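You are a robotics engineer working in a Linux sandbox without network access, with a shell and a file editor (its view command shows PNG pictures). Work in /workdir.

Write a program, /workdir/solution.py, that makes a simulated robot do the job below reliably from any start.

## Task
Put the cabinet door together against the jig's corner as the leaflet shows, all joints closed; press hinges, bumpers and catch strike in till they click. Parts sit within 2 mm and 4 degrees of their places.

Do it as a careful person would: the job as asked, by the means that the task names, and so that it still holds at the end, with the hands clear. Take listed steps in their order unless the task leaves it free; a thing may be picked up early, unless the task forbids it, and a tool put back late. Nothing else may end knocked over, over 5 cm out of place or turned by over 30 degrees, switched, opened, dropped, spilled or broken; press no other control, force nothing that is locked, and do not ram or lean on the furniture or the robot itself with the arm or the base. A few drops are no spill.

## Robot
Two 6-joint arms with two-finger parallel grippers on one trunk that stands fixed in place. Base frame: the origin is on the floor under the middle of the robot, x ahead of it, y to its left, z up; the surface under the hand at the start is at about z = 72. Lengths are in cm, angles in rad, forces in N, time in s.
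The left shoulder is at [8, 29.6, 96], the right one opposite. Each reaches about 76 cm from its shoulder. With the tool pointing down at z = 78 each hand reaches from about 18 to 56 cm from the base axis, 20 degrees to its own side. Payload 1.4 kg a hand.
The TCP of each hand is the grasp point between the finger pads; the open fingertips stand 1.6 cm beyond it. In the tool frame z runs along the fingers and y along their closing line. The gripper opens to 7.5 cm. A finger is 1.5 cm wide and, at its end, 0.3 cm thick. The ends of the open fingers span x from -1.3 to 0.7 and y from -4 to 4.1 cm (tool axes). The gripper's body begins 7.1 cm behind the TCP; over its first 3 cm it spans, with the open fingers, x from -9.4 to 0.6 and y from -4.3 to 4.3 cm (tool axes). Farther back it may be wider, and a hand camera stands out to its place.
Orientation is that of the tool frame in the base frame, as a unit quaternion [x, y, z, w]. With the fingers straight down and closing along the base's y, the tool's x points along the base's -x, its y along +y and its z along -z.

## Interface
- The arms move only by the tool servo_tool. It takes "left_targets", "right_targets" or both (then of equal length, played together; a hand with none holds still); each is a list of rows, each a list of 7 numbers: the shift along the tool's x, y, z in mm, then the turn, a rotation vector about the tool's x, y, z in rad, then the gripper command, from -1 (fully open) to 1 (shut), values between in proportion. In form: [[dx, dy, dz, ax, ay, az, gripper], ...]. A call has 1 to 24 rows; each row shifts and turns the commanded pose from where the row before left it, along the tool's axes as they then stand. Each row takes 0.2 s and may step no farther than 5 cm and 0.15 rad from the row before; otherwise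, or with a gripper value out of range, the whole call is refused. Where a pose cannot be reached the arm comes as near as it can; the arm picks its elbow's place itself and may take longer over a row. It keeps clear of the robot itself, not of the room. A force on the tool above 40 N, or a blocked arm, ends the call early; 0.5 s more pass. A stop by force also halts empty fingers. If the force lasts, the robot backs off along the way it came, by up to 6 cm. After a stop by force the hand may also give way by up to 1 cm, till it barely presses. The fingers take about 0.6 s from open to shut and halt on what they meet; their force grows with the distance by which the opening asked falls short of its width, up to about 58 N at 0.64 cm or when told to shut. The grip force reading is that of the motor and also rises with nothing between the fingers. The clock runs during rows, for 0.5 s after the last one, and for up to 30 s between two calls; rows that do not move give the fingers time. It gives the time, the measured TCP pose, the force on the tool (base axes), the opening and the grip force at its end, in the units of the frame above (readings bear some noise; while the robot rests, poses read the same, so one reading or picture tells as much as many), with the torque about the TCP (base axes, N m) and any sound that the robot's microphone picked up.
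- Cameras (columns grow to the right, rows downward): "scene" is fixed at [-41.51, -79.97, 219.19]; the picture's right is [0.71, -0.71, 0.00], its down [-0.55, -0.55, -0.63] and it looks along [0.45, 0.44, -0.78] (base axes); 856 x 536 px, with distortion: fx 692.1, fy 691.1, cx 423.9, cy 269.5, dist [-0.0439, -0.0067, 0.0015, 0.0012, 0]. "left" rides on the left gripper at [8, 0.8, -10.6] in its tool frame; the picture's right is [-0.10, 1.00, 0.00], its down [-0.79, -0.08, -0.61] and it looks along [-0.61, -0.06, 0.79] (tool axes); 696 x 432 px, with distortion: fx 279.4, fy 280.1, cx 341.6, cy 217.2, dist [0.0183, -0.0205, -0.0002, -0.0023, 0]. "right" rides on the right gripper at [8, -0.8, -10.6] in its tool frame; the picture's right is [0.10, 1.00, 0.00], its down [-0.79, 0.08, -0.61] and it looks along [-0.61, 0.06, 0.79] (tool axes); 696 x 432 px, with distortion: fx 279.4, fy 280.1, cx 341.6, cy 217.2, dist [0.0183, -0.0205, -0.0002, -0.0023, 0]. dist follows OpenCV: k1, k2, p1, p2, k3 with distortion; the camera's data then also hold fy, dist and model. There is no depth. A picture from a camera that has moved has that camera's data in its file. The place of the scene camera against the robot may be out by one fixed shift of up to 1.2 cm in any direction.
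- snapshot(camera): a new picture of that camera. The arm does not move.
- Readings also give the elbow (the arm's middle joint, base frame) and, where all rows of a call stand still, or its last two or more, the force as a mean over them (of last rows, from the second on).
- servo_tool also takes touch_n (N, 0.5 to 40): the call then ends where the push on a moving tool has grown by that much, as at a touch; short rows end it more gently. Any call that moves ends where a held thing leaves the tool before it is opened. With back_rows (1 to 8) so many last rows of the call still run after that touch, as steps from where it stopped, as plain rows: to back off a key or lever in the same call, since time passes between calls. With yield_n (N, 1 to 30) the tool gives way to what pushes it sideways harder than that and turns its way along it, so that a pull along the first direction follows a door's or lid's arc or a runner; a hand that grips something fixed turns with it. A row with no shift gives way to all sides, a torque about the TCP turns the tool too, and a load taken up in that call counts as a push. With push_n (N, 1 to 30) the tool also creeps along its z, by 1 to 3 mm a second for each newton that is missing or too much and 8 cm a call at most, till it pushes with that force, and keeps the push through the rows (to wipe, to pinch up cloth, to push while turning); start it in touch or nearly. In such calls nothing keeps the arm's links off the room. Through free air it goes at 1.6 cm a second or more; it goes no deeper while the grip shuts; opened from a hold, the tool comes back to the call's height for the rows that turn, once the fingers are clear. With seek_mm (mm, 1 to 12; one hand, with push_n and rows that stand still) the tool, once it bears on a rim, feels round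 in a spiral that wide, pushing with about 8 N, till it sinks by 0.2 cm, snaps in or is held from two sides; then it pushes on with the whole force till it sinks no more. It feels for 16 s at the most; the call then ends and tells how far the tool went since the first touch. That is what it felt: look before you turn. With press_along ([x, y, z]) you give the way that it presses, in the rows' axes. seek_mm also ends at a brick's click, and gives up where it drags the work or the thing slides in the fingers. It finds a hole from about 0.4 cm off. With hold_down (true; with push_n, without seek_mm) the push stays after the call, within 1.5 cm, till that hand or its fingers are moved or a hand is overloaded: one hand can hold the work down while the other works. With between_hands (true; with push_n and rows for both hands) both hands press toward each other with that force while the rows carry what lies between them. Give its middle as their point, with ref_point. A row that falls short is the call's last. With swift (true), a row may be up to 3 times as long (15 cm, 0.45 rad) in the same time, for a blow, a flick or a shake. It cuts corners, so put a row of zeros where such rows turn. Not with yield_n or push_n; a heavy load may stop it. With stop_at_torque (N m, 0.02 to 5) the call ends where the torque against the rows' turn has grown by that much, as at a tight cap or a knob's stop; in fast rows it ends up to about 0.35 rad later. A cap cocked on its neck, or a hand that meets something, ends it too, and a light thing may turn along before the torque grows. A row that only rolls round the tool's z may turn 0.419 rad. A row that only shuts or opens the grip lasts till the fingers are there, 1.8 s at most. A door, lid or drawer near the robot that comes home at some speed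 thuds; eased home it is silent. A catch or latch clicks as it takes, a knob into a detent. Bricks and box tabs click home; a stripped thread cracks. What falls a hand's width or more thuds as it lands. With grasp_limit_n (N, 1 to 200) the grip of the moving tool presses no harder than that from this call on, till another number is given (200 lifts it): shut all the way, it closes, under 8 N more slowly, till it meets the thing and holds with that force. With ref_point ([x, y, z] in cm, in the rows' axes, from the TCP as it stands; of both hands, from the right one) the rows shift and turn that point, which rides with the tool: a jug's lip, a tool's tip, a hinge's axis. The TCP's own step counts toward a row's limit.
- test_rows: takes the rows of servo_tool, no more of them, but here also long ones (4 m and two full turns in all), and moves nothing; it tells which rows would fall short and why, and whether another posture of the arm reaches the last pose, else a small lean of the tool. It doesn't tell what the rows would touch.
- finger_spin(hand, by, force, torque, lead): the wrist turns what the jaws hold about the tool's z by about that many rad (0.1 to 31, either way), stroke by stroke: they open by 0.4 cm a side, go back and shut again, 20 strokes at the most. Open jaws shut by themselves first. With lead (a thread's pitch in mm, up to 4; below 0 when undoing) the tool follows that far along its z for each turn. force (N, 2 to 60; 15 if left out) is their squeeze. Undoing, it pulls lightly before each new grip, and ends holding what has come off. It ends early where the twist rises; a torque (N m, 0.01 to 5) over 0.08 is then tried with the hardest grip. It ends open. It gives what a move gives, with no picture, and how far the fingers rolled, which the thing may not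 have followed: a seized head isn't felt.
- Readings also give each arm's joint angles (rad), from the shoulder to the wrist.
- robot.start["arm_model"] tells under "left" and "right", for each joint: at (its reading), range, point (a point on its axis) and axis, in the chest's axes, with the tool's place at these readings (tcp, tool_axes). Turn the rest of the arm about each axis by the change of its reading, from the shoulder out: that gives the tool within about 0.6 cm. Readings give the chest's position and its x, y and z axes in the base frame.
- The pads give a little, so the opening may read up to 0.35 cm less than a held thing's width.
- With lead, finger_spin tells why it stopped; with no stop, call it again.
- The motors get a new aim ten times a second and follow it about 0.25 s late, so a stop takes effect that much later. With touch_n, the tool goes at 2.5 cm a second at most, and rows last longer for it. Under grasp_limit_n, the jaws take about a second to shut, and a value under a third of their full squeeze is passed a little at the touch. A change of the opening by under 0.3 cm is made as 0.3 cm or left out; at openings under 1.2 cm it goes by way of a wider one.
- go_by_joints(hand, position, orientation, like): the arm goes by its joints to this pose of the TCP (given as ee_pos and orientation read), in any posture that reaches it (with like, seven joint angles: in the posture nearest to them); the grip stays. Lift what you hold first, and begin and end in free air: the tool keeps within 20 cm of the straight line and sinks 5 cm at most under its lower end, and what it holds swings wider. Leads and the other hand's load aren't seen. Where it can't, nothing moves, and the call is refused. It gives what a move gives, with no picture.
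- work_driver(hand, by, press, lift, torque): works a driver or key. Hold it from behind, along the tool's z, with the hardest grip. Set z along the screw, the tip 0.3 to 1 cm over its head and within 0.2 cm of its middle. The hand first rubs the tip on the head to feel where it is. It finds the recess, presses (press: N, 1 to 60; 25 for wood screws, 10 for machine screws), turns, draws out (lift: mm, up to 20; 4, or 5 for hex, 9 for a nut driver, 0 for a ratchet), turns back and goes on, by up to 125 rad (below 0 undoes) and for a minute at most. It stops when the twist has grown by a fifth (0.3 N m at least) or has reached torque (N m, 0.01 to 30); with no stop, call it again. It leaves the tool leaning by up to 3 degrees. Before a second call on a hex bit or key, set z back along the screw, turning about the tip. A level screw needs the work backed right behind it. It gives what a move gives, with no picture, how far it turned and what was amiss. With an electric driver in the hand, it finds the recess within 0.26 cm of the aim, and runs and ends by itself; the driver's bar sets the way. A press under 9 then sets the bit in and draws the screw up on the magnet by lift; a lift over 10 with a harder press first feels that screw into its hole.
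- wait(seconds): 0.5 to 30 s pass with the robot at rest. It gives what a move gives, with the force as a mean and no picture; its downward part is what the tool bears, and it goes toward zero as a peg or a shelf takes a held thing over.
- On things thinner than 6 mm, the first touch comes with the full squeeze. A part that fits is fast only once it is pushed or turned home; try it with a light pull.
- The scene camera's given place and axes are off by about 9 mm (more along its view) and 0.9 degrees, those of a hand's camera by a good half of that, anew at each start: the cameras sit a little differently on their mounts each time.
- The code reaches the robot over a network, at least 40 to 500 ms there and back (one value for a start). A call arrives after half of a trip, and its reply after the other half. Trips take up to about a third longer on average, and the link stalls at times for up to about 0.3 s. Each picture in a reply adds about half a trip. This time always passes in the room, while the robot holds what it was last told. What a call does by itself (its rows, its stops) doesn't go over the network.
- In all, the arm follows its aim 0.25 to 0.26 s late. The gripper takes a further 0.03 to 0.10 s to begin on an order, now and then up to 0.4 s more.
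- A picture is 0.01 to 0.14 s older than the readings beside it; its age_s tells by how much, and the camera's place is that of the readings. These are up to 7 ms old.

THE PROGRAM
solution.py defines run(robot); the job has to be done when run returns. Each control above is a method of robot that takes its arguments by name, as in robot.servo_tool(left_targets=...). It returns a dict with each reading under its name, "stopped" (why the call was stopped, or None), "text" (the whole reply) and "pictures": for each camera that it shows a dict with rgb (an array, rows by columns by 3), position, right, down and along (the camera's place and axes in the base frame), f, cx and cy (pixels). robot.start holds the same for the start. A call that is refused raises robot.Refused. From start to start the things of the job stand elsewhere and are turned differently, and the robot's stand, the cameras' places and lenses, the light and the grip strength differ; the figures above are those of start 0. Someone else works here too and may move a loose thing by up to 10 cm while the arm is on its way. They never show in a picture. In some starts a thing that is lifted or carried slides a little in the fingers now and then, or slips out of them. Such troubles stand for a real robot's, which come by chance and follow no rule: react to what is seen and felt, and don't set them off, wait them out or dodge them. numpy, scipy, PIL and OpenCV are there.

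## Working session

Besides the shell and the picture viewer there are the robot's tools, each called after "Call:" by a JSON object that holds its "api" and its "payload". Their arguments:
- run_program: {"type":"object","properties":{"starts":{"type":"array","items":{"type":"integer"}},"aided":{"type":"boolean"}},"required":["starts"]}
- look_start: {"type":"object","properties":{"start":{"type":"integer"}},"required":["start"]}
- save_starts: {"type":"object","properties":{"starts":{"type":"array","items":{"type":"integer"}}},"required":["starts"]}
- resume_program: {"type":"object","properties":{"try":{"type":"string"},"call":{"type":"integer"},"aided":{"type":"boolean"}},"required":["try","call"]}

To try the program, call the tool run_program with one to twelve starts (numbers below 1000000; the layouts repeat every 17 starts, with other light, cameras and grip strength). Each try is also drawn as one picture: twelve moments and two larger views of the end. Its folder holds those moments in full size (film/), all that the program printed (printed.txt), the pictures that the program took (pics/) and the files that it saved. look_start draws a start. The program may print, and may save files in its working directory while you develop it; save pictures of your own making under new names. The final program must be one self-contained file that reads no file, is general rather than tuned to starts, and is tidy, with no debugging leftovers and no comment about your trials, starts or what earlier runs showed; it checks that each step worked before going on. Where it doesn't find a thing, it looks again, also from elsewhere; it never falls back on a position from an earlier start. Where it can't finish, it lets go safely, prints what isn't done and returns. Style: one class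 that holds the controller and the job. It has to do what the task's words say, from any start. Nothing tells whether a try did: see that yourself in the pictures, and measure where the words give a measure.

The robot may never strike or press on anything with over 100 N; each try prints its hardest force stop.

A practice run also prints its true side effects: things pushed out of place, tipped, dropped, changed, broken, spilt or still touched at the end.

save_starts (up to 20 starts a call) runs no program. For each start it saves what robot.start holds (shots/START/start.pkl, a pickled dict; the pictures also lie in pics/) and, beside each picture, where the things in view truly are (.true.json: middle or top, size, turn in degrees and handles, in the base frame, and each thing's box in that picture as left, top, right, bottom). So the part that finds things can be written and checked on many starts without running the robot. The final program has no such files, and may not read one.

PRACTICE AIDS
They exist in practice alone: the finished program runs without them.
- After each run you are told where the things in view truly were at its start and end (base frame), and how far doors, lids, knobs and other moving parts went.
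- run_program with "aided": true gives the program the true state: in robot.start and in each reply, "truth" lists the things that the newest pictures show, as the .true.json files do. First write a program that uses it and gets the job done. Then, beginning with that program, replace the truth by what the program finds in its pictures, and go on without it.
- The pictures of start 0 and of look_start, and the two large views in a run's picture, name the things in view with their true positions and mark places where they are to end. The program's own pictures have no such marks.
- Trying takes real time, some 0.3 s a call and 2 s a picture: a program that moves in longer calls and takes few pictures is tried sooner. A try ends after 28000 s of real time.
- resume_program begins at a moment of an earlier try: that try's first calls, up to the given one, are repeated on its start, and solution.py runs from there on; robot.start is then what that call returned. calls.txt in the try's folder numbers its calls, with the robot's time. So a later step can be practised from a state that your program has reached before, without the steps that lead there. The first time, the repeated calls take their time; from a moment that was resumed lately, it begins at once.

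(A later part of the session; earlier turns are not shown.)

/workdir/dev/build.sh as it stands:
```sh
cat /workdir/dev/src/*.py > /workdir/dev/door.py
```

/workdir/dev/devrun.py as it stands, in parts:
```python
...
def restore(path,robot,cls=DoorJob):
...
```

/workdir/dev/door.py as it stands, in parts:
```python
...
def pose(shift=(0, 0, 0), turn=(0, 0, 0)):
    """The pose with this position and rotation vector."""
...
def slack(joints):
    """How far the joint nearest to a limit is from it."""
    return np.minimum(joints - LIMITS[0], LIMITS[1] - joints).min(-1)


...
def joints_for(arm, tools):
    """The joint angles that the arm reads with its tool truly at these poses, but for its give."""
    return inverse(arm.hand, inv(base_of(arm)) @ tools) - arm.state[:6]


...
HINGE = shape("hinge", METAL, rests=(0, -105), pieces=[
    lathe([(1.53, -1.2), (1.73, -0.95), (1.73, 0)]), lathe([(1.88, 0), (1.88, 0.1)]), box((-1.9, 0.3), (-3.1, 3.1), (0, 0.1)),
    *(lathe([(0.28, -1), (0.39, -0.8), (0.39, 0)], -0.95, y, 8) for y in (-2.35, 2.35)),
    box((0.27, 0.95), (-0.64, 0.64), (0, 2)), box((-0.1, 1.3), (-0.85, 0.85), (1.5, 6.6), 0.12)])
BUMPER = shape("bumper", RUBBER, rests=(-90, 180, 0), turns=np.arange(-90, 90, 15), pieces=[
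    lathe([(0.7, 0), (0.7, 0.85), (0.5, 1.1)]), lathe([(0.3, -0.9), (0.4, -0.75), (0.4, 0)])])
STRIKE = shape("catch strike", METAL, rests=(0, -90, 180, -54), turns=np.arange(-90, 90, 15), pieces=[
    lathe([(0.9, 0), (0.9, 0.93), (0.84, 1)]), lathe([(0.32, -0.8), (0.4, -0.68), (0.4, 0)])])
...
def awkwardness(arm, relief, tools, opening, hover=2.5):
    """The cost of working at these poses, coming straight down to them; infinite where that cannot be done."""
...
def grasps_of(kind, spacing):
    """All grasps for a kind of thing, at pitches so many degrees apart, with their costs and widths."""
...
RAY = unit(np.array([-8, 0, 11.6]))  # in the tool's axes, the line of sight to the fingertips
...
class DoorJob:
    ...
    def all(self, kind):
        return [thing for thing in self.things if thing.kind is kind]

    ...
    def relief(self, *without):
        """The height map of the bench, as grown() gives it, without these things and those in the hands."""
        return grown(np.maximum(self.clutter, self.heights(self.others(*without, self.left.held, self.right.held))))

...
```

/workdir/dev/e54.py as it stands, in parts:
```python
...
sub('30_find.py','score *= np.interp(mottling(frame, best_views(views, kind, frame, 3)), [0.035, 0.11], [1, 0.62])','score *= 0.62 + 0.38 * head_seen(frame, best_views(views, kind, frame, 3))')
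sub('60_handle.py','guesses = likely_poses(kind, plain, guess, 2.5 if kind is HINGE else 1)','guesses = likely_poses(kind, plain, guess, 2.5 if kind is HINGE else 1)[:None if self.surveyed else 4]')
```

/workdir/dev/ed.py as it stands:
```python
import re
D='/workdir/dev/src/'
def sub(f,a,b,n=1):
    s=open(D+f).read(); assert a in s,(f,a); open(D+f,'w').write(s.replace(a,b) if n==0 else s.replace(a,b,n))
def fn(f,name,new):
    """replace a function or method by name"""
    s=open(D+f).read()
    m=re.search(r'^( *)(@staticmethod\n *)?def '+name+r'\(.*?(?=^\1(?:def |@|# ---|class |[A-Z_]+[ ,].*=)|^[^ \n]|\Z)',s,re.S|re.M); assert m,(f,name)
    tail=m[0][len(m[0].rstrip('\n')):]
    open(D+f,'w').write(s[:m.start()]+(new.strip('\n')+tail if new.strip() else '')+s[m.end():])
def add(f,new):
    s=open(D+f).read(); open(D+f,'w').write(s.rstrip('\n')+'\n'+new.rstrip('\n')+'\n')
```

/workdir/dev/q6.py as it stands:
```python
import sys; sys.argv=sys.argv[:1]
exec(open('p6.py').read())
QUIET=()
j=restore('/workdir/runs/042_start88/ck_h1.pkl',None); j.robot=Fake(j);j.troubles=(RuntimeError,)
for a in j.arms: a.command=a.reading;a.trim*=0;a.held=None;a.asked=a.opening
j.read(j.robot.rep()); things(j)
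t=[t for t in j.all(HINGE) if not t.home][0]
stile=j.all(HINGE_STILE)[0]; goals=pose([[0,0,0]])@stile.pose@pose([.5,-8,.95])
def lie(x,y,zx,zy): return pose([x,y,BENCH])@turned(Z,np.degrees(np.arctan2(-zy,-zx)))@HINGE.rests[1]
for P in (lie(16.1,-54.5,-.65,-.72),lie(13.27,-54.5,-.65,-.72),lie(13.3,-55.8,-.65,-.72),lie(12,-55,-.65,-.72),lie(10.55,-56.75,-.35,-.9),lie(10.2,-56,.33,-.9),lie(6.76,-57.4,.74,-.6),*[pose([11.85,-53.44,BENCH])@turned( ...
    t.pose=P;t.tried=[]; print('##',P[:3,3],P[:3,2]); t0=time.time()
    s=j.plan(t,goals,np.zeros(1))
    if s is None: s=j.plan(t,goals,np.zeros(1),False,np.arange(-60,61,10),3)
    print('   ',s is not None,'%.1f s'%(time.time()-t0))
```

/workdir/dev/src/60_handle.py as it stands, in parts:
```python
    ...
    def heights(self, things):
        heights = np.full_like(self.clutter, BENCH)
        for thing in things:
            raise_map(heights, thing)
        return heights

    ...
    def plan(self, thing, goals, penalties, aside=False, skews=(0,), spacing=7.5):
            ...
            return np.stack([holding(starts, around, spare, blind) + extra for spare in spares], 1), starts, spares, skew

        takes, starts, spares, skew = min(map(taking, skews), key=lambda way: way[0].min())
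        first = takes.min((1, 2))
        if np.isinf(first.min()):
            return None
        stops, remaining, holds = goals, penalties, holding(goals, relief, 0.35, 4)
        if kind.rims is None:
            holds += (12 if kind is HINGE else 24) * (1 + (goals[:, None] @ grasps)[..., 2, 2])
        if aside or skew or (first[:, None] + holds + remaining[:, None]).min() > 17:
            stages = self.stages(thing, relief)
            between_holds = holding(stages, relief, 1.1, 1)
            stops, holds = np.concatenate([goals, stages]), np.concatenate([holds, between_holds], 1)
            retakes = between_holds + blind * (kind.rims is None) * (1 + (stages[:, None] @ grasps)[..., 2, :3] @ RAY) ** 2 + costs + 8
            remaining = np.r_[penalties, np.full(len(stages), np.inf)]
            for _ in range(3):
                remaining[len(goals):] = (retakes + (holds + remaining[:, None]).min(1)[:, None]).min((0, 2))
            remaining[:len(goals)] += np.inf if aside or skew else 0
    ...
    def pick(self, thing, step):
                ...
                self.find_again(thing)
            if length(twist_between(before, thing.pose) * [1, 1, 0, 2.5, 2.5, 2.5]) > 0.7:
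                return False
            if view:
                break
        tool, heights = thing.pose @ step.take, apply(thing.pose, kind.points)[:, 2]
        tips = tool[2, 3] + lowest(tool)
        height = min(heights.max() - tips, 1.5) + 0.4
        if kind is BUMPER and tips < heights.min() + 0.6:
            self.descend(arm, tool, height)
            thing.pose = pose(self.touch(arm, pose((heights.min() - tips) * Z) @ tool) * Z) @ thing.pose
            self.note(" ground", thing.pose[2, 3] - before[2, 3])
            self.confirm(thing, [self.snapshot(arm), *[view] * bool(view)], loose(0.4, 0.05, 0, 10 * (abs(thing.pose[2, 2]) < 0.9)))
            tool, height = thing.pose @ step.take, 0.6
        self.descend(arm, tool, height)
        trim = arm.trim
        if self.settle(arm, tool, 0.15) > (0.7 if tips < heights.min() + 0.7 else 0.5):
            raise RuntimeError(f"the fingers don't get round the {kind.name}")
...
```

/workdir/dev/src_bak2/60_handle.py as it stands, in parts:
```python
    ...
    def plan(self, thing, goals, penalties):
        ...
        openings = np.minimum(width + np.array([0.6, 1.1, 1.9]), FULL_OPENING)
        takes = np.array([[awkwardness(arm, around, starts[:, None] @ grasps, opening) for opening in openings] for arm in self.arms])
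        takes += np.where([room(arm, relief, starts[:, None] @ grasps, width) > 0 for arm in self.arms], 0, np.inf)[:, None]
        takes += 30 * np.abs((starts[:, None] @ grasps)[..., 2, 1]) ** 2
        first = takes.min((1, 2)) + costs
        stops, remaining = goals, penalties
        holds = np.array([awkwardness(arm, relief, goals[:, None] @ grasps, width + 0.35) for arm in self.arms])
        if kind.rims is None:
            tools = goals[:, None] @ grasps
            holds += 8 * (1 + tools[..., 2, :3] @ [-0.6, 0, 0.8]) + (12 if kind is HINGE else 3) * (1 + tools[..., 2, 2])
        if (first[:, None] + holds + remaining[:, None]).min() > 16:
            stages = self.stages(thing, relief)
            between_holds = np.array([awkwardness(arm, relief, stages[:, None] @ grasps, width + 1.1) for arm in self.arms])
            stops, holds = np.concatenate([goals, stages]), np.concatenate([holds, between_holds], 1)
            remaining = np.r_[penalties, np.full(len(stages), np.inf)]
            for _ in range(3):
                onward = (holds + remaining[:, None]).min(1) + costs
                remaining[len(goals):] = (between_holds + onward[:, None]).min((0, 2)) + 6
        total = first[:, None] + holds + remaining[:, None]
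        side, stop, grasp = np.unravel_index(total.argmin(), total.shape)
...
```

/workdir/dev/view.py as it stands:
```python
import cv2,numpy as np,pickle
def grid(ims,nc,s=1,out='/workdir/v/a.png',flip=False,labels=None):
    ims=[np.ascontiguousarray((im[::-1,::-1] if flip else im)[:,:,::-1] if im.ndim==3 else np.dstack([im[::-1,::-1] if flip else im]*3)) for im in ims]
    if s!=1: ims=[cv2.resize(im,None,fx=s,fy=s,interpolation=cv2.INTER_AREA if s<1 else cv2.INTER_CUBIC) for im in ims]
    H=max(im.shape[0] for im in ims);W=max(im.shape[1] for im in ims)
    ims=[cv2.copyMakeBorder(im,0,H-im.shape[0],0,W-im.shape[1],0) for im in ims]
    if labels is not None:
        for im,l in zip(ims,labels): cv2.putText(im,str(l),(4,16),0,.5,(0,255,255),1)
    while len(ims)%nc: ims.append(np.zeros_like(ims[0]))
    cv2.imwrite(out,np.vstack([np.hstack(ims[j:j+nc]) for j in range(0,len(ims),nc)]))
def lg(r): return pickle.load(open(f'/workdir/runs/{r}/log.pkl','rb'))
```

```bash
cd /workdir/dev; cat > e60.py <<'EOF'
from ed import *
sub('60_handle.py','''            holds += (12 if kind is HINGE else 24) * (1 + (goals[:, None] @ grasps)[..., 2, 2])
''','''            tools = goals[:, None] @ grasps
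            holds += (12 if kind is HINGE else 24) * (1 + tools[..., 2, 2])
            holds += 7 * np.array([slack(joints_for(arm, pose([1, 0.5, 1]) @ tools)) < 0.01 for arm in self.arms])
''')
sub('60_handle.py','''        if kind is BUMPER and tips < heights.min() + 0.6:
''','''        if kind in (BUMPER, STRIKE) and tips < heights.min() + (1.3 if kind is STRIKE and tool[2, 2] < -0.9 else 0.6):
''')
EOF
python3 e60.py; sh build.sh; grep -n "plan\|mount\|CHECKP" /workdir/runs/045_start88/printed.txt | sed -n 1,60p | cut -c1-220
```

```text
41:CHECKPOINT cal call 126 t 247.9
45:   plank [-17.67 -50.76   0.77] z [0.02 0.03 1.  ] yaw -1
46:   plank [-14.13 -43.48   0.71] z [ 0.01 -0.    1.  ] yaw -179
47:   plank [ -9.46 -36.22   0.6 ] z [0.1 0.  1. ] yaw 177
56:[248] plan bumper r 30.6 = 1.6+0.1+1.1+27.8 stage [-24.  -55.4   0.1] 0.0 z [ 0.11 -0.07 -0.99] [-0.07 -0.11 -0.99] cam 0.1 0.1 w 1.4 1.9 
66:CHECKPOINT clear call 158 t 302.3
68:[302] plan hinge stile l 3.9 = 1.1+1.4+1.4+0.0 GOAL [ -7.5 -15.4   1.6] 1.0 z [ 0.5   0.02 -0.87] [-0.   -0.5  -0.87] cam -0.5 -0.5 w 5.5 1.1 
93:CHECKPOINT b1 call 225 t 430.5
95:[430] plan rail l 4.9 = 1.4+1.4+2.1+0.0 GOAL [-13.3  -3.5   1. ] 1.0 z [ 0.48 -0.13 -0.87] [ 0.5   0.   -0.87] cam -0.5 -0.5 w 5.0 1.9 
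96:[430] plan rail l 4.0 = 1.1+0.8+2.1+0.0 GOAL [-13.3  -3.5   1. ] 1.0 z [ 0.13 -0.01 -0.99] [ 0.13  0.   -0.99] cam -0.1 -0.1 w 5.0 1.9 
97:[430] plan rail l 4.0 = 1.1+0.8+2.1+0.0 GOAL [-13.3  -3.5   1. ] 1.0 z [ 0.13 -0.01 -0.99] [ 0.13  0.   -0.99] cam -0.1 -0.1 w 5.0 1.9 
118:CHECKPOINT b2 call 282 t 527.1
120:[527] plan plank r 5.3 = 1.2+2.9+1.3+0.0 GOAL [ -9.  -16.6   0.9] 1.0 z [ 0.49 -0.03 -0.87] [ 0.    0.5  -0.87] cam -0.5 -0.5 w 4.4 1.9 
121:[527] plan plank r 5.3 = 1.1+2.9+1.3+0.0 GOAL [ -9.  -16.6   0.9] 1.0 z [ 0.49  0.01 -0.87] [ 0.    0.5  -0.87] cam -0.5 -0.5 w 4.4 1.9 
122:[527] plan plank r 5.8 = 1.1+3.4+1.4+0.0 GOAL [ -9.  -16.6   0.9] 1.0 z [ 0.41 -0.03 -0.91] [ 0.    0.5  -0.87] cam -0.4 -0.5 w 4.4 1.9 
123:[527] plan plank r 5.8 = 1.1+3.4+1.4+0.0 GOAL [ -9.  -16.6   0.9] 1.0 z [ 0.41 -0.03 -0.91] [ 0.    0.5  -0.87] cam -0.4 -0.5 w 4.4 1.9 
124:[541]   fit plank 0.93 0.93 [ 0.01  0.02  0.    0.   -0.   -0.01] [ -9.45 -36.2    0.65]
125:[544]   fit plank 0.94 0.94 [-0.01  0.02  0.   -0.    0.    0.  ] [ -9.46 -36.18   0.65]
127:[555]   fit plank 0.93 0.93 [ 0.14 -0.02  0.05 -0.    0.01 -0.  ] [ -9.46 -36.29   4.41]
129:[562]   fit plank 0.93 0.93 [-0.02  0.04 -0.03  0.    0.    0.  ] [ -9.1  -16.84   3.69]
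133:[575]   fit plank 0.94 0.94 [-0.3  -0.04  0.    0.    0.   -0.  ] [ -9.09 -16.46   0.92]
134:[575]  push plank [0. 1. 0.] right cost 3.3 tool [ 0.25  0.26 -0.93] [-0.97  0.   -0.26] aside 0 travel 2.46
137:[604]   fit plank 0.68 0.68 [-0.07  0.07  0.    0.    0.   -0.01] [ -9.16 -13.93   0.92]
138:[604]  push plank [1. 0. 0.] right cost 3.2 tool [ 0.26  0.25 -0.93] [-0.   -0.97 -0.26] aside 0 travel 1.91
144:[630]   fit plank 0.77 0.77 [-0.09 -0.    0.    0.    0.    0.01] [ -7.34 -13.93   0.92]
145:[630] SEATED plank [-0.09  0.07  0.    0.    0.   -0.09]
146:[630] SEATED plank [-0.09  0.07  0.    0.    0.   -0.09]
147:CHECKPOINT b3 call 342 t 632.3
149:[632] plan plank r 4.2 = 1.1+1.8+1.3+0.0 GOAL [-13.  -16.6   0.9] 1.0 z [ 0.24 -0.03 -0.97] [ 0.    0.26 -0.97] cam -0.2 -0.3 w 4.4 1.9 
150:[632] plan plank r 4.2 = 1.1+1.8+1.3+0.0 GOAL [-13.  -16.6   0.9] 1.0 z [ 0.25  0.01 -0.97] [ 0.    0.26 -0.97] cam -0.2 -0.3 w 4.4 1.9 
151:[632] plan plank r 4.2 = 1.1+1.8+1.3+0.0 GOAL [-13.  -16.6   0.9] 1.0 z [ 0.24 -0.03 -0.97] [ 0.    0.26 -0.97] cam -0.2 -0.3 w 4.4 1.9 
152:[641]   fit plank 0.94 0.94 [ 0.14  0.06  0.    0.   -0.   -0.  ] [-17.53 -50.71   0.77]
153:[644]   fit plank 0.95 0.95 [ 0.08  0.08  0.    0.   -0.    0.  ] [-17.45 -50.63   0.77]
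155:[657]   fit plank 0.93 0.93 [-0.09  0.01  0.24  0.    0.   -0.  ] [-17.72 -50.62   4.89]
157:[663]   fit plank 0.93 0.93 [-0.02  0.04 -0.    0.01 -0.   -0.  ] [-13.12 -16.67   3.97]
161:[675]   fit plank 0.95 0.95 [-0.25 -0.23  0.    0.    0.    0.  ] [-13.17 -16.81   0.92]
162:[675]  push plank [0. 1. 0.] right cost 3.2 tool [-0.07  0.25 -0.97] [-0.97 -0.26 -0.  ] aside 0 travel 2.81
165:[697]   fit plank 0.91 0.91 [ 0.08 -0.05  0.    0.    0.   -0.02] [-13.09 -14.05   0.92]
166:[697]  push plank [1. 0. 0.] right cost 3.0 tool [ 0.26  0.25 -0.93] [-0.   -0.97 -0.26] aside 0 travel 1.51
171:[727]   fit plank 0.68 0.68 [-0.06 -0.    0.    0.    0.   -0.  ] [-11.64 -14.05   0.92]
172:[727] SEATED plank [-0.06 -0.05  0.    0.    0.   -1.14]
173:[727] SEATED plank [-0.06 -0.05  0.    0.    0.   -1.14]
174:CHECKPOINT b4 call 399 t 728.8
176:[729] plan plank r 7.6 = 2.1+4.3+1.1+0.0 GOAL [-16.2 -16.9   0.9] 1.0 z [ 0.12  0.   -0.99] [ 0.    0.13 -0.99] cam -0.1 -0.1 w 4.4 1.1 
177:[737]   fit plank 0.96 0.96 [0.01 0.09 0.   0.   0.   0.  ] [-14.12 -43.39   0.71]
178:[740]   fit plank 0.96 0.96 [-0.02 -0.03  0.    0.   -0.   -0.  ] [-14.15 -43.43   0.71]
180:[750]   fit plank 0.87 0.87 [-0.07  0.06  0.3   0.   -0.03  0.  ] [-14.31 -43.47   4.9 ]
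182:[756]   fit plank 0.9 0.9 [-0.03  0.26 -0.2  -0.04  0.    0.  ] [-16.   -17.07   3.72]
186:[771]   fit plank 0.95 0.95 [-0.13 -0.21  0.    0.    0.    0.  ] [-16.44 -17.22   0.92]
187:[771]  push plank [1. 0. 0.] right cost 2.8 tool [ 0.26  0.25 -0.93] [-0.   -0.97 -0.26] aside 0 travel 0.54
192:[792]   fit plank 0.69 0.69 [-0.16  0.15  0.    0.    0.   -0.01] [-16.09 -17.06   0.92]
193:[792]  push plank [0. 1. 0.] right cost 3.0 tool [-0.07  0.25 -0.97] [-0.97 -0.26 -0.  ] aside 0 travel 3.06
196:[812]   fit plank 0.89 0.89 [0.33 0.19 0.   0.   0.   0.01] [-15.76 -13.81   0.92]
197:[812]  push plank [1. 0. 0.] right cost 3.2 tool [ 0.26  0.48 -0.84] [-0.   -0.87 -0.5 ] aside 0 travel -0.14
202:[836]   fit plank 0.7 0.7 [-0.19 -0.    0.    0.    0.    0.01] [-15.95 -13.81   0.92]
203:[836] SEATED plank [-0.05  0.19  0.    0.    0.    0.46]
204:[836] SEATED plank [-0.05  0.19  0.    0.    0.    0.46]
205:CHECKPOINT b5 call 465 t 837.7
207:[838] plan rail l 16.0 = 1.4+1.4+1.1+12.1 stage [-24.  -18.6   1. ] 1.0 z [ 0.48 -0.13 -0.87] [-0.   -0.5  -0.87] cam -0.5 -0.5 w 5.0 1.9 
217:[892] plan rail r 4.1 = 1.2+1.7+1.2+0.0 GOAL [-13.2 -27.2   1. ] 1.0 z [ 0.    0.13 -0.99] [ 0.13 -0.   -0.99] cam -0.1 -0.1 w 5.0 1.9 
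```

```bash
cd /workdir/dev; ls /workdir/runs/ | tail -12; ls /workdir/runs/045_start88; cat ins2.py; cat lg.sh; cat v2.py
```

```text
044_start105
044_start122
044_start88
045_start121
045_start125
045_start126
045_start129
045_start132
045_start134
045_start139
045_start77
045_start88
calls.txt
ck_b1.pkl
ck_b2.pkl
ck_b3.pkl
ck_b4.pkl
ck_b5.pkl
ck_b6.pkl
ck_b7.pkl
ck_cal.pkl
ck_clear.pkl
ck_crash.pkl
ck_h1.pkl
film
film.png
pics
printed.txt
solution.py
views.pkl
import sys,re,glob
for f in sorted(sum((glob.glob(f'/workdir/runs/{p}*/printed.txt') for p in sys.argv[1:]),[])):
    cur=None;out=[]
    for l in open(f):
        w=l.split()
        if ' plan ' in l and 'GOAL' in l: last=l
        m=re.search(r'\] +at \[(.*?)\] way \[(.*?)\]',l)
        if m:
            if cur is None:
                z=re.search(r' z \[.*?\] \[(.*?)\]',last).group(1).split()
                cur=[last.split()[2][:3],'z(%s)'%','.join('%.1f'%float(x) for x in z),'w'+last.split(' w ')[1].split()[0],'way%.1f'%float(m.group(2).split()[0])]
            cur.append('|')
        elif cur is not None:
            if ' swept ' in l: cur.append('s%s@%.1f'%(w[-1],float(re.search(r'swept \[ *(\S+)',l).group(1))))
            elif ' wiggled ' in l: cur.append(w[-1])
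            elif 'snap' in l: cur.append('SNAP')
            elif 'fingertips' in l or 'FAILED' in l or 'CHECKPOINT' in l:
                cur.append('F' if 'FAILED' in l else '');out.append(' '.join(cur)[:260]);cur=None
    print(f.split('/')[3]);print('\n'.join('   '+o for o in out if not o.startswith('hin')))
#!/bin/sh
# lg.sh run t0 t1
awk -v a=$2 -v b=$3 '{ if (match($0,/^\[[0-9]+\]/)) t=substr($0,2,RLENGTH-2)+0; if (t>=a && t<=b && $0!="") print }' /workdir/runs/$1/printed.txt | sed 's/  */ /g; s/\[ /[/g; s/ \]/]/g; s/-0\. /0 /g; s/-0\.\]/0]/g; s/0\. /0 /g' | cut -c1-${4:-200}
from devrun import *
from view import grid as show
def bright(im): return np.clip(255*(im/255.*(90/max(np.median(im),20)))**.8,0,255).astype(np.uint8)
def over(v,ts=None,s=1,kinds=None):
    load(v);im=cv2.resize(bright(v.rgb),None,fx=s,fy=s,interpolation=cv2.INTER_CUBIC)
    for t in (v.things if ts is None else ts):
        k,f=t.kind,t.pose
        if kinds and k.name not in kinds: continue
        e=silhouette(v,k.pieces,inv(v.pose)@f) if k.rims is None else k.rims
        sp,ok=project(v,apply(f,e[:,0]))
        for p in (sp[ok]+.5)*s-.5: cv2.circle(im,(int(round(p[0])),int(round(p[1]))),int(s>1.5),(255,0,0),-1)
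    return im
if __name__=='__main__':
    V=views(sys.argv[1])
    if len(sys.argv)==2: print([(i,round(v.time),v.hand[0]) for i,v in enumerate(V)]);sys.exit()
    T=[float(a) for a in sys.argv[2:]]; W=[min(V,key=lambda v:abs(v.time-t)) for t in T]
    show([over(v) for v in W],min(2,len(W)) if len(W)<5 else 3,1 if len(W)<5 else .75,labels=['%.0f'%v.time for v in W])
```

```bash
cd /workdir/dev; grep -n "plan hinge \(l\|r\)\|plan catch strike\|plan bumper" /workdir/runs/045_start88/printed.txt /workdir/runs/045_start139/printed.txt | cut -c15-260; (timeout 500 python3 q6.py 2>&1 | tail -40 | cut -c1-220)
```

```text
045_start88/printed.txt:56:[248] plan bumper r 30.6 = 1.6+0.1+1.1+27.8 stage [-24.  -55.4   0.1] 0.0 z [ 0.11 -0.07 -0.99] [-0.07 -0.11 -0.99] cam 0.1 0.1 w 1.4 1.9 
045_start88/printed.txt:438:[1738] plan hinge r 36.5 = 5.9+2.3+1.7+26.6 stage [-16.5 -39.3   0.6] 1.0 z [ 0.71  0.1  -0.7 ] [ 0.    0.87 -0.5 ] cam -0.7 0.9 w 1.7 1.9 
045_start88/printed.txt:439:[1738] plan hinge r 36.5 = 5.9+2.3+1.7+26.6 stage [-16.5 -39.3   0.6] 1.0 z [ 0.71  0.1  -0.7 ] [ 0.    0.87 -0.5 ] cam -0.7 0.9 w 1.7 1.9 
045_start88/printed.txt:447:[1790] plan hinge l 17.7 = 6.8+1.5+9.4+0.0 GOAL [-2.2 -6.   1.9] 1.0 z [-0.01 -0.79 -0.61] [ 0.79  0.   -0.61] cam -0.8 -0.8 w 1.7 2.8 
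045_start88/printed.txt:474:[1892] plan hinge l inf = inf+2.2+inf+inf GOAL [ -2.2 -22.    1.9] 1.0 z [-0.9   0.07 -0.43] [-0.26  0.    0.97] cam 0.9 0.3 w 1.7 3.7 SKEW -50
045_start88/printed.txt:483:[1948] plan hinge r 66.4 = 7.0+4.7+4.4+50.4 stage [-21.5  11.3   1.3] -0.3 z [ 0.66 -0.31 -0.69] [ 0.2   0.7  -0.68] cam -0.7 -0.7 w 1.25 1.9 
045_start88/printed.txt:491:[2001] plan hinge l 42.4 = 1.2+1.4+1.3+38.5 stage [-21.5  11.3   1.3] -0.3 z [-0.22  0.13 -0.97] [ 0.13  0.22 -0.97] cam 0.3 0.3 w 1.7 2.8 
045_start88/printed.txt:499:[2053] plan hinge r 30.1 = 9.0+2.3+1.8+17.0 stage [-16.5 -48.5   0.6] 1.0 z [ 0.35  0.61 -0.71] [-0.   -0.87 -0.5 ] cam -0.7 0.9 w 1.7 1.1 
045_start88/printed.txt:507:[2112] plan hinge r 8.7 = 3.2+1.0+4.5+0.0 GOAL [ -2.2 -22.    1.9] 1.0 z [-0.01  0.5  -0.87] [ 0.5   0.   -0.87] cam -0.5 -0.5 w 1.7 2.8 
045_start88/printed.txt:575:[2660] plan hinge l inf = inf+2.2+inf+0.0 GOAL [ -3.1 -22.1   1.9] 1.0 z [ 0.84  0.18 -0.51] [-0.26  0.    0.97] cam 0.9 0.3 w 1.7 0.6 
045_start88/printed.txt:576:[2660] plan hinge l inf = inf+2.2+inf+0.0 GOAL [ -3.1 -22.1   1.9] 1.0 z [ 0.84  0.18 -0.51] [-0.26  0.    0.97] cam 0.9 0.3 w 1.7 0.6 
045_start88/printed.txt:602:[2921] plan hinge l inf = inf+2.2+inf+0.0 GOAL [ -3.1 -22.1   1.9] 1.0 z [ 0.91  0.05 -0.42] [-0.26  0.    0.97] cam 0.9 0.3 w 1.7 0.6 
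045_start88/printed.txt:603:[2921] plan hinge l inf = inf+2.2+inf+0.0 GOAL [ -3.1 -22.1   1.9] 1.0 z [ 0.91  0.05 -0.42] [-0.26  0.    0.97] cam 0.9 0.3 w 1.7 0.6 
045_start88/printed.txt:630:[3227] plan hinge l inf = inf+2.2+inf+0.0 GOAL [ -3.1 -22.1   1.9] 1.0 z [ 0.93  0.01 -0.37] [-0.26  0.    0.97] cam 0.9 0.3 w 1.7 0.6 
045_start88/printed.txt:631:[3227] plan hinge l inf = inf+2.2+inf+0.0 GOAL [ -3.1 -22.1   1.9] 1.0 z [ 0.93  0.01 -0.37] [-0.26  0.    0.97] cam 0.9 0.3 w 1.7 0.6 
045_start88/printed.txt:658:[3470] plan hinge l inf = inf+2.2+inf+0.0 GOAL [ -3.1 -22.1   1.9] 1.0 z [ 0.92 -0.05 -0.38] [-0.26  0.    0.97] cam 0.9 0.3 w 1.7 0.6 
045_start88/printed.txt:659:[3470] plan hinge l 57.5 = 9.1+2.2+1.9+44.3 stage [-11.5  11.3   1.3] -0.3 z [ 0.76 -0.02 -0.64] [-0.   -0.67 -0.74] cam -0.8 -0.7 w 1.7 1.1 
045_start88/printed.txt:682:[3743] plan hinge l inf = inf+2.2+inf+0.0 GOAL [ -3.1 -22.1   1.9] 1.0 z [ 0.91  0.04 -0.42] [-0.26  0.    0.97] cam 0.9 0.3 w 1.7 0.6 
045_start88/printed.txt:683:[3743] plan hinge l inf = inf+2.2+inf+0.0 GOAL [ -3.1 -22.1   1.9] 1.0 z [ 0.91  0.04 -0.42] [-0.26  0.    0.97] cam 0.9 0.3 w 1.7 0.6 
045_start88/printed.txt:709:[4033] plan hinge l inf = inf+2.2+inf+0.0 GOAL [ -3.1 -22.1   1.9] 1.0 z [ 0.91  0.08 -0.41] [-0.26  0.    0.97] cam 0.9 0.3 w 1.7 0.6 
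045_start88/printed.txt:710:[4033] plan hinge l inf = inf+2.2+inf+0.0 GOAL [ -3.1 -22.1   1.9] 1.0 z [ 0.91  0.08 -0.41] [-0.26  0.    0.97] cam 0.9 0.3 w 1.7 0.6 
045_start139/printed.txt:42:[198] plan bumper r 30.6 = 1.6+0.0+1.2+27.8 stage [-24.  -55.4   0.1] 0.0 z [ 0.11 -0.07 -0.99] [-0.07 -0.11 -0.99] cam 0.1 0.1 w 1.4 1.9 
045_start139/printed.txt:264:[1242] plan hinge r 36.0 = 5.4+2.3+1.7+26.6 stage [-16.5 -39.3   0.6] 1.0 z [ 0.71  0.05 -0.7 ] [ 0.    0.87 -0.5 ] cam -0.7 0.9 w 1.7 2.8 
045_start139/printed.txt:265:[1242] plan hinge r 36.0 = 5.4+2.3+1.7+26.6 stage [-16.5 -39.3   0.6] 1.0 z [ 0.71  0.05 -0.7 ] [ 0.    0.87 -0.5 ] cam -0.7 0.9 w 1.7 2.8 
045_start139/printed.txt:273:[1299] plan hinge l 17.7 = 6.8+1.5+9.4+0.0 GOAL [-2.2 -6.   1.9] 1.0 z [-0.02 -0.79 -0.61] [ 0.79  0.   -0.61] cam -0.8 -0.8 w 1.7 2.8 
045_start139/printed.txt:301:[1433] plan hinge r 62.3 = 16.0+2.3+5.7+38.4 stage [-21.5  11.3   1.3] -0.3 z [ 0.68 -0.03 -0.73] [ 0.35  0.61 -0.71] cam -0.7 -0.7 w 1.7 3.7 SKEW -50
045_start139/printed.txt:315:[1536] plan hinge r 65.9 = 7.1+4.1+4.3+50.3 stage [-21.5  11.3   1.3] -0.3 z [ 0.67 -0.21 -0.71] [ 0.2   0.7  -0.68] cam -0.6 -0.7 w 1.25 2.8 
045_start139/printed.txt:323:[1606] plan hinge l 42.3 = 1.2+1.4+1.3+38.4 stage [-21.5  11.3   1.3] -0.3 z [-0.22  0.13 -0.97] [ 0.13  0.22 -0.97] cam 0.3 0.3 w 1.7 2.8 
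045_start139/printed.txt:331:[1659] plan hinge r 32.5 = 9.6+1.8+4.3+16.9 stage [-16.5 -48.5   0.6] 1.0 z [ 0.36  0.61 -0.71] [-0.   -0.87 -0.5 ] cam -0.7 0.9 w 1.7 1.1 
045_start139/printed.txt:339:[1723] plan hinge r 8.6 = 3.2+1.0+4.4+0.0 GOAL [ -2.2 -22.    1.9] 1.0 z [-0.    0.5  -0.87] [ 0.5   0.   -0.87] cam -0.5 -0.5 w 1.7 2.8 
045_start139/printed.txt:360:[1799] plan catch strike r 23.3 = 11.8+0.2+11.3+0.0 GOAL [-21.2 -14.    2.3] 1.0 z [ 0.69  0.15 -0.71] [ 0.18  0.68 -0.71] cam -0.7 -0.7 w 1.8 1.1 
045_start139/printed.txt:411:[2033] plan catch strike r 26.7 = 15.2+0.2+11.3+0.0 GOAL [-21.3 -13.6   2.3] 1.0 z [ 0.7   0.07 -0.71] [ 0.18  0.68 -0.71] cam -0.7 -0.7 w 1.8 1.1 
045_start139/printed.txt:462:[2223] plan catch strike l 3.2 = 1.3+0.5+1.4+0.0 GOAL [-21.3 -13.6   2.3] 1.0 z [ 0.06  0.12 -0.99] [ 0.06  0.11 -0.99] cam 0.1 0.1 w 1.8 1.9 
045_start139/printed.txt:471:[2271] plan catch strike l 3.2 = 1.3+0.5+1.4+0.0 GOAL [-21.3 -13.6   2.3] 1.0 z [-0.08 -0.1  -0.99] [-0.09 -0.09 -0.99] cam 0.1 0.1 w 1.8 1.9 
045_start139/printed.txt:531:[2488] plan catch strike r 4.3 = 1.5+0.5+2.2+0.0 GOAL [-21.3 -14.    2.3] 1.0 z [-0.07  0.11 -0.99] [ 0.09 -0.09 -0.99] cam 0.1 0.1 w 1.8 1.9 
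045_start139/printed.txt:593:[2730] plan catch strike r 4.3 = 2.3+0.5+1.4+0.0 GOAL [-21.3 -13.9   2.3] 1.0 z [ 0.12 -0.05 -0.99] [-0.09  0.09 -0.99] cam 0.1 0.1 w 1.8 1.1 
   plank [-15.9  -14.     0.92] z [0. 0. 1.] yaw 90
   plank [ -7.25 -14.     0.92] z [0. 0. 1.] yaw 90
   block [  5.673 -44.34    0.15 ] z [0. 0. 1.] yaw 89
   hinge [ 14.109 -56.467   0.946] z [-0.647 -0.719 -0.253] yaw 138
   hinge [-2.26 -6.    4.6 ] z [0. 0. 1.] yaw 90
   bumper [-24.266 -55.552   0.1  ] z [-0.5   -0.866  0.   ] yaw 150
   bumper [ -2.21  -54.756   0.019] z [ 0.955 -0.296  0.   ] yaw -107
   catch strike [ 12.55  -42.117   0.374] z [0. 0. 1.] yaw 92
## [ 16.1   -54.5     1.261] [-0.647 -0.717 -0.259]
    False 1.7 s
## [ 13.27  -54.5     1.261] [-0.647 -0.717 -0.259]
  [0] plan hinge r 68.1 = 8.6+4.7+4.4+50.5 stage [-21.5  11.3   1.3] -0.3 z [ 0.65 -0.34 -0.68] [ 0.2   0.7  -0.68] cam -0.7 -0.7 w 1.25 1.9 
    True 2.1 s
## [ 13.3   -55.8     1.261] [-0.647 -0.717 -0.259]
  [0] plan hinge r 68.2 = 8.6+4.7+4.4+50.5 stage [-21.5  11.3   1.3] -0.3 z [ 0.65 -0.34 -0.68] [ 0.2   0.7  -0.68] cam -0.7 -0.7 w 1.25 1.9 
    True 2.0 s
## [ 12.    -55.      1.261] [-0.647 -0.717 -0.259]
  [0] plan hinge r 67.9 = 8.4+4.7+4.4+50.5 stage [-21.5  11.3   1.3] -0.3 z [ 0.65 -0.34 -0.68] [ 0.2   0.7  -0.68] cam -0.7 -0.7 w 1.25 1.9 
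    True 2.3 s
## [ 10.55  -56.75    1.261] [-0.35  -0.9   -0.259]
  [0] plan hinge r 67.8 = 8.3+4.7+4.4+50.5 stage [-21.5  11.3   1.3] -0.3 z [ 0.73 -0.09 -0.68] [ 0.2   0.7  -0.68] cam -0.7 -0.7 w 1.25 1.9 
    True 2.2 s
## [ 10.2   -56.      1.261] [ 0.333 -0.907 -0.259]
    False 1.6 s
## [  6.76  -57.4     1.261] [ 0.75  -0.608 -0.259]
  [0] plan hinge l inf = inf+2.2+inf+0.0 GOAL [ -2.2 -22.    1.9] 1.0 z [ 0.67 -0.55 -0.5 ] [-0.26  0.    0.97] cam 0.9 0.3 w 1.7 0.6 
  [0] plan hinge l inf = inf+2.2+inf+0.0 GOAL [ -2.2 -22.    1.9] 1.0 z [ 0.67 -0.55 -0.5 ] [-0.26  0.    0.97] cam 0.9 0.3 w 1.7 0.6 
    False 7.5 s
## [ 11.85 -53.44   0.6 ] [0. 0. 1.]
  [0] plan hinge r 15.1 = 6.8+1.0+7.3+0.0 GOAL [ -2.2 -22.    1.9] 1.0 z [ 0.71  0.   -0.71] [ 0.71  0.   -0.71] cam -0.7 -0.7 w 1.7 2.8 
    True 0.3 s
## [ 11.85 -53.44   0.6 ] [0. 0. 1.]
  [0] plan hinge r 30.2 = 10.2+1.0+1.9+17.0 stage [ -4.  -37.    0.6] 1.0 z [ 0.75  0.2  -0.63] [ 0.67  0.39 -0.63] cam -0.8 -0.8 w 1.7 3.8 SKEW -30
    True 5.6 s
## [ 11.85 -53.44   0.6 ] [0. 0. 1.]
  [0] plan hinge r 36.2 = 15.3+1.0+2.2+17.7 stage [-16.5 -39.3   0.6] 1.0 z [ 0.6  -0.5  -0.63] [ 0.39 -0.67 -0.63] cam -0.8 -0.8 w 1.7 4.3 SKEW 60
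    True 5.5 s
## [ 11.85 -53.44   0.6 ] [0. 0. 1.]
  [0] plan hinge r 33.1 = 10.2+2.2+3.5+17.2 stage [-16.5 -48.5   0.6] 1.0 z [ 0.56 -0.56 -0.61] [ 0.    0.79 -0.61] cam -0.8 -0.8 w 1.7 2.8 
    True 1.9 s
```

```bash
cd /workdir/dev; (timeout 500 python3 p6.py 3 2>&1 | grep -v "plan plank\|plan rail" | cut -c1-220)
```

```text
layout 3 (61.4, 18.8) real
  [0] plan hinge stile l 3.9 = 1.1+1.4+1.4+0.0 GOAL [ -7.5 -15.4   1.6] 1.0 z [ 0.5   0.02 -0.87] [-0.   -0.5  -0.87] cam -0.5 -0.5 w 5.5 1.1 
  [726] plan catch stile l 3.9 = 1.1+1.6+1.1+0.0 GOAL [-21.8 -15.3   1. ] 1.0 z [ 0.  0. -1.] [-0. -0. -1.] cam -0.0 -0.0 w 5.5 1.9 
  [848] plan hinge r 36.5 = 5.9+2.3+1.7+26.6 stage [-16.5 -39.3   0.6] 1.0 z [ 0.71  0.1  -0.7 ] [ 0.    0.87 -0.5 ] cam -0.7 0.9 w 1.7 1.9 
  [848] plan hinge r 36.5 = 5.9+2.3+1.7+26.6 stage [-16.5 -39.3   0.6] 1.0 z [ 0.71  0.1  -0.7 ] [ 0.    0.87 -0.5 ] cam -0.7 0.9 w 1.7 1.9 
  [890] plan hinge l 17.7 = 6.8+1.5+9.4+0.0 GOAL [-2.2 -6.   1.9] 1.0 z [ 0.   -0.79 -0.61] [ 0.79  0.   -0.61] cam -0.8 -0.8 w 1.7 2.8 
     static 10 N q3 1.72
  [930]  fingertips 0 [ 0.34  0.   -0.94] 6.9
     static 22 N q3 0.85
  [950] plan hinge l inf = inf+2.2+inf+inf GOAL [ -2.2 -22.    1.9] 1.0 z [-0.9   0.07 -0.43] [-0.26  0.    0.97] cam 0.9 0.3 w 1.7 3.7 SKEW -50
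  [950]  loosen [22.992 23.038 23.062 23.631 23.948 24.04 ] [[-5.0, 0.0], [-4.6, -1.9], [-4.6, 1.9], [-3.5, 0.0], [-7.0, 0.0], [-6.5, -2.7]]
   DRAG [-5.  0.  0.]
  [950]  fingertips 1 [ 0.73  0.01 -0.68] 32.2
  [991] plan hinge r 65.2 = 6.3+4.1+4.3+50.4 stage [-21.5  11.3   1.3] -0.3 z [ 0.59 -0.38 -0.71] [ 0.2   0.7  -0.68] cam -0.7 -0.7 w 1.25 2.8 
  [1033] plan hinge l 42.4 = 1.2+1.4+1.3+38.5 stage [-21.5  11.3   1.3] -0.3 z [-0.22  0.13 -0.97] [ 0.13  0.22 -0.97] cam 0.3 0.3 w 1.7 2.8 
  [1074] plan hinge r 29.8 = 6.8+1.8+4.3+17.0 stage [-16.5 -48.5   0.6] 1.0 z [ 0.35  0.61 -0.71] [-0.   -0.87 -0.5 ] cam -0.7 0.9 w 1.7 2.8 
  [1125] plan hinge r 8.7 = 3.2+1.0+4.5+0.0 GOAL [ -2.2 -22.    1.9] 1.0 z [ 0.    0.5  -0.87] [ 0.5   0.   -0.87] cam -0.5 -0.5 w 1.7 2.8 
     static 18 N q3 0.87
  [1160]  fingertips 1 [ 0.42  0.   -0.91] 9.0
     static 21 N q3 0.77
  [1177] plan catch strike r 23.4 = 11.9+0.2+11.3+0.0 GOAL [-21.2 -14.    2.3] 1.0 z [ 0.71  0.01 -0.71] [ 0.18  0.68 -0.71] cam -0.7 -0.7 w 1.8 1.1 
  [1223]  fingertips 1 [ 0.18  0.18 -0.97] 4.0
     static 25 N q3 1.36
  [1240] plan bumper l inf = inf+2.7+inf+0.0 GOAL [-21.2  -2.5   1.9] 1.0 z [-0.5  -0.87  0.  ] [-0.  0.  1.] cam 0.0 0.0 w 1.4 0.6 
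  [1240] plan bumper l inf = inf+2.7+inf+0.0 GOAL [-21.2  -2.5   1.9] 1.0 z [ 0.95 -0.3   0.  ] [-0.  0.  1.] cam 0.0 0.0 w 1.4 0.6 
  [1240] plan bumper r 31.5 = 2.0+0.0+1.4+28.0 stage [-14.  -18.6   1.9] 0.0 z [ 0.07  0.11 -0.99] [ 0.11  0.07 -0.99] cam -0.1 -0.1 w 1.4 1.9 
  [1281] plan bumper l 20.0 = 2.8+2.1+15.1+0.0 GOAL [-21.2  -2.5   2.3] 1.0 z [ 0.53  0.3  -0.79] [-0.21 -0.77 -0.61] cam 0.6 -0.8 w 1.4 1.1 
  [1334]  fingertips 0 [-0.07 -0.25 -0.97] 3.8
     static 35 N q3 1.90
  [1350] plan bumper r 33.3 = 3.1+0.2+1.6+28.4 stage [-14.  -18.6   1.9] 0.0 z [ 0.25 -0.08 -0.97] [ 0.13 -0.22 -0.97] cam -0.3 -0.3 w 1.4 1.9 
  [1399] plan bumper r 20.4 = 3.2+2.1+15.1+0.0 GOAL [-21.2 -25.5   2.3] 1.0 z [-0.3   0.53 -0.79] [-0.    0.79 -0.61] cam 0.6 -0.8 w 1.4 1.1 
  [1441]  fingertips 1 [-0.07  0.25 -0.97] 3.7
     static 30 N q3 1.76
cpu 89 calls 689 t 1606
```

```bash
cd /workdir/dev; sh lg.sh 045_start88 2110 2260 200; cat > q7.py <<'EOF'
from devrun import *
j=restore('/workdir/runs/045_start88/ck_h1.pkl',None)
goal=pose([-2.25,-22,1.9]); grasps,costs,w=grasps_of(HINGE,7.5)
rel=j.relief(*[t for t in j.all(HINGE) if not t.home])
tools=goal@grasps
for arm in j.arms[1:]:
    a=awkwardness(arm,rel,tools,2.05)
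    for i in np.flatnonzero(np.isfinite(a)):
        c=a[i]+costs[i]+12*(1+tools[i,2,2])+4*(1+tools[i,2,:3]@RAY)**2
        print(arm.hand,tools[i,:3,2],tools[i,:3,3],'cost %.1f'%c,'elbow',[round(joints_for(arm,pose(s)@tools[i])[2],2) for s in ([0,0,0],[0,0,2.5],[1,.5,1],[1.5,.5,1.2],[2,.5,1.2])])
EOF
python3 q7.py
```

```text
[2112] plan hinge r 8.7 = 3.2+1.0+4.5+0.0 GOAL [-2.2 -22. 1.9] 1.0 z [-0.01 0.5 -0.87] [0.5 0 -0.87] cam -0.5 -0.5 w 1.7 2.8 
[2122] fit hinge 0.93 0.69 [-0.06 0.06 0.3 -0.01 0.01 0.01] [-16.41 -48.54 0.9]
[2134] closed 1.71 [-0.08 0.03 -0.05 0 0 0.]
[2138] fit hinge 0.82 0.55 [0 -0.04 0.15 0.04 0 0] [-16.4 -48.5 4.92]
[2138] in hand True 1.71 [0.39 -0.01 4.65]
[2144] fit hinge 0.13 0.8 [-0.21 -0.02 0.04 0 0.03 0.] [-2.91 -22.25 4.92]
[2144] in hand False 1.71 [0.39 -0.01 4.65]
[2156] fit hinge stile 0.9 0.9 [0.43 0.03 -0.2 0 0.01 0.] [-2.32 -13.99 0.75]
[2156] fit hinge 0.64 0.55 [0 0 0 0 0 0.] [-3.18 -22.31 2.91]
[2156] at [-1.43 0.05 0] way [0.97 0.26 0.] turn [0.13 -0.58 -0.28]
[2166] touched 0 [-1.14 0.14 0.01] -0.01
[2175] swept [-1.01 0.12 -0.31] 0.31
[2177] wiggled 3.5 [-0.88 0.21 -0.03] 0.03
[2179] wiggled 5 [-0.92 0.16 -0.09] 0.09
[2182] wiggled 6 [-0.61 0.15 -0.06] 0.06
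[2193] swept [-0.88 0.17 -0.53] 0.53
[2194] press 6 [0.19 0.02 0.62] [-1.1, 0.0, 8.1]
[2196] press 10 [0.27 0.18 0.61] [0.8, 0.5, 11.0]
[2197] press 13 [0.2 -0.02 0.5] [-2.8, -0.8, 15.3]
[2198] press 17 [0.18 0.28 0.46] [0.2, -0.5, 18.5]
 [2200.2] TEXT stopped in row 3 (right hand): the arm was blocked; the commanded pose is now the measured one
[2200] STOPPED stopped in row 3 (right hand): the arm was blocked; the commanded pose is now the measured one
[2201] press 20 [0.08 0.03 0.71] [-8.2, -4.5, -0.6]
[2207] fingertips 1 [0.42 0 -0.91] 8.1
[2214] fit hinge stile 0.39 0.39 [0.6 0.16 -0.19 0 0 0.02] [-3.04 -13.92 0.76]
[2214] fit hinge 0.08 0.32 [-0.22 -0.06 -0.05 0 0 0.] [-3.37 -22.14 1.85]
[2242] fit hinge 0.2 0.13 [-0.06 -0.11 -0.05 0 0 0.] [-3.2 -22.18 1.85]
[2242] FAILED RuntimeError("the hinge isn't in its hole")
right [ 0.5   0.   -0.87] [ -2.32 -22.     5.87] cost 6.5 elbow [np.float64(0.91), np.float64(0.87), np.float64(0.75), np.float64(0.67), np.float64(0.59)]
right [ 0.5   0.   -0.87] [ -2.07 -22.     5.43] cost 5.8 elbow [np.float64(0.89), np.float64(0.85), np.float64(0.72), np.float64(0.64), np.float64(0.55)]
right [ 0.5   0.   -0.87] [ -2.32 -22.     7.07] cost 6.1 elbow [np.float64(0.89), np.float64(0.84), np.float64(0.72), np.float64(0.64), np.float64(0.55)]
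right [ 0.5   0.   -0.87] [ -2.07 -22.     6.63] cost 5.5 elbow [np.float64(0.87), np.float64(0.83), np.float64(0.7), np.float64(0.61), np.float64(0.51)]
right [ 0.5   0.   -0.87] [ -2.32 -22.     8.07] cost 6.8 elbow [np.float64(0.88), np.float64(0.82), np.float64(0.69), np.float64(0.61), np.float64(0.5)]
right [ 0.5   0.   -0.87] [ -2.07 -22.     7.63] cost 6.1 elbow [np.float64(0.86), np.float64(0.8), np.float64(0.67), np.float64(0.58), np.float64(0.46)]
right [ 0.61  0.   -0.79] [ -2.42 -22.     5.77] cost 7.8 elbow [np.float64(1.18), np.float64(1.16), np.float64(1.08), np.float64(1.03), np.float64(0.99)]
right [ 0.61  0.   -0.79] [ -2.11 -22.     5.37] cost 7.0 elbow [np.float64(1.17), np.float64(1.14), np.float64(1.06), np.float64(1.01), np.float64(0.97)]
right [ 0.61  0.   -0.79] [ -2.42 -22.     6.97] cost 7.4 elbow [np.float64(1.17), np.float64(1.14), np.float64(1.06), np.float64(1.02), np.float64(0.97)]
right [ 0.61  0.   -0.79] [ -2.11 -22.     6.57] cost 6.6 elbow [np.float64(1.16), np.float64(1.13), np.float64(1.04), np.float64(1.0), np.float64(0.95)]
right [ 0.61  0.   -0.79] [ -2.42 -22.     7.97] cost 7.9 elbow [np.float64(1.16), np.float64(1.13), np.float64(1.05), np.float64(1.0), np.float64(0.96)]
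right [ 0.61  0.   -0.79] [ -2.11 -22.     7.57] cost 7.1 elbow [np.float64(1.15), np.float64(1.11), np.float64(1.03), np.float64(0.98), np.float64(0.94)]
right [ 0.71  0.   -0.71] [ -2.5  -22.     5.67] cost 9.5 elbow [np.float64(1.39), np.float64(1.37), np.float64(1.3), np.float64(1.27), np.float64(1.23)]
right [ 0.71  0.   -0.71] [ -2.14 -22.     5.31] cost 8.8 elbow [np.float64(1.37), np.float64(1.35), np.float64(1.28), np.float64(1.25), np.float64(1.21)]
right [ 0.71  0.   -0.71] [ -2.5  -22.     6.87] cost 9.1 elbow [np.float64(1.38), np.float64(1.36), np.float64(1.29), np.float64(1.26), np.float64(1.22)]
right [ 0.71  0.   -0.71] [ -2.14 -22.     6.51] cost 8.4 elbow [np.float64(1.36), np.float64(1.34), np.float64(1.27), np.float64(1.24), np.float64(1.2)]
right [ 0.71  0.   -0.71] [ -2.5  -22.     7.87] cost 9.6 elbow [np.float64(1.37), np.float64(1.35), np.float64(1.28), np.float64(1.25), np.float64(1.21)]
right [ 0.71  0.   -0.71] [ -2.14 -22.     7.51] cost 8.9 elbow [np.float64(1.36), np.float64(1.33), np.float64(1.26), np.float64(1.23), np.float64(1.19)]
right [ 0.79  0.   -0.61] [ -2.57 -22.     5.55] cost 11.6 elbow [np.float64(1.55), np.float64(1.54), np.float64(1.47), np.float64(1.44), np.float64(1.41)]
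right [ 0.79  0.   -0.61] [ -2.17 -22.     5.25] cost 11.3 elbow [np.float64(1.52), np.float64(1.52), np.float64(1.45), np.float64(1.42), np.float64(1.39)]
right [ 0.79  0.   -0.61] [ -2.57 -22.     6.75] cost 11.2 elbow [np.float64(1.54), np.float64(1.53), np.float64(1.47), np.float64(1.44), np.float64(1.41)]
right [ 0.79  0.   -0.61] [ -2.17 -22.     6.45] cost 10.4 elbow [np.float64(1.52), np.float64(1.51), np.float64(1.45), np.float64(1.42), np.float64(1.39)]
right [ 0.79  0.   -0.61] [ -2.57 -22.     7.75] cost 11.7 elbow [np.float64(1.54), np.float64(1.52), np.float64(1.46), np.float64(1.43), np.float64(1.41)]
right [ 0.79  0.   -0.61] [ -2.17 -22.     7.45] cost 10.9 elbow [np.float64(1.52), np.float64(1.51), np.float64(1.44), np.float64(1.41), np.float64(1.38)]
right [ 0.87  0.   -0.5 ] [ -2.62 -22.     7.63] cost 14.0 elbow [np.float64(1.67), np.float64(1.67), np.float64(1.6), np.float64(1.58), np.float64(1.55)]
right [ 0.87  0.   -0.5 ] [ -2.18 -22.     7.38] cost 13.4 elbow [np.float64(1.65), np.float64(1.65), np.float64(1.58), np.float64(1.56), np.float64(1.53)]
```

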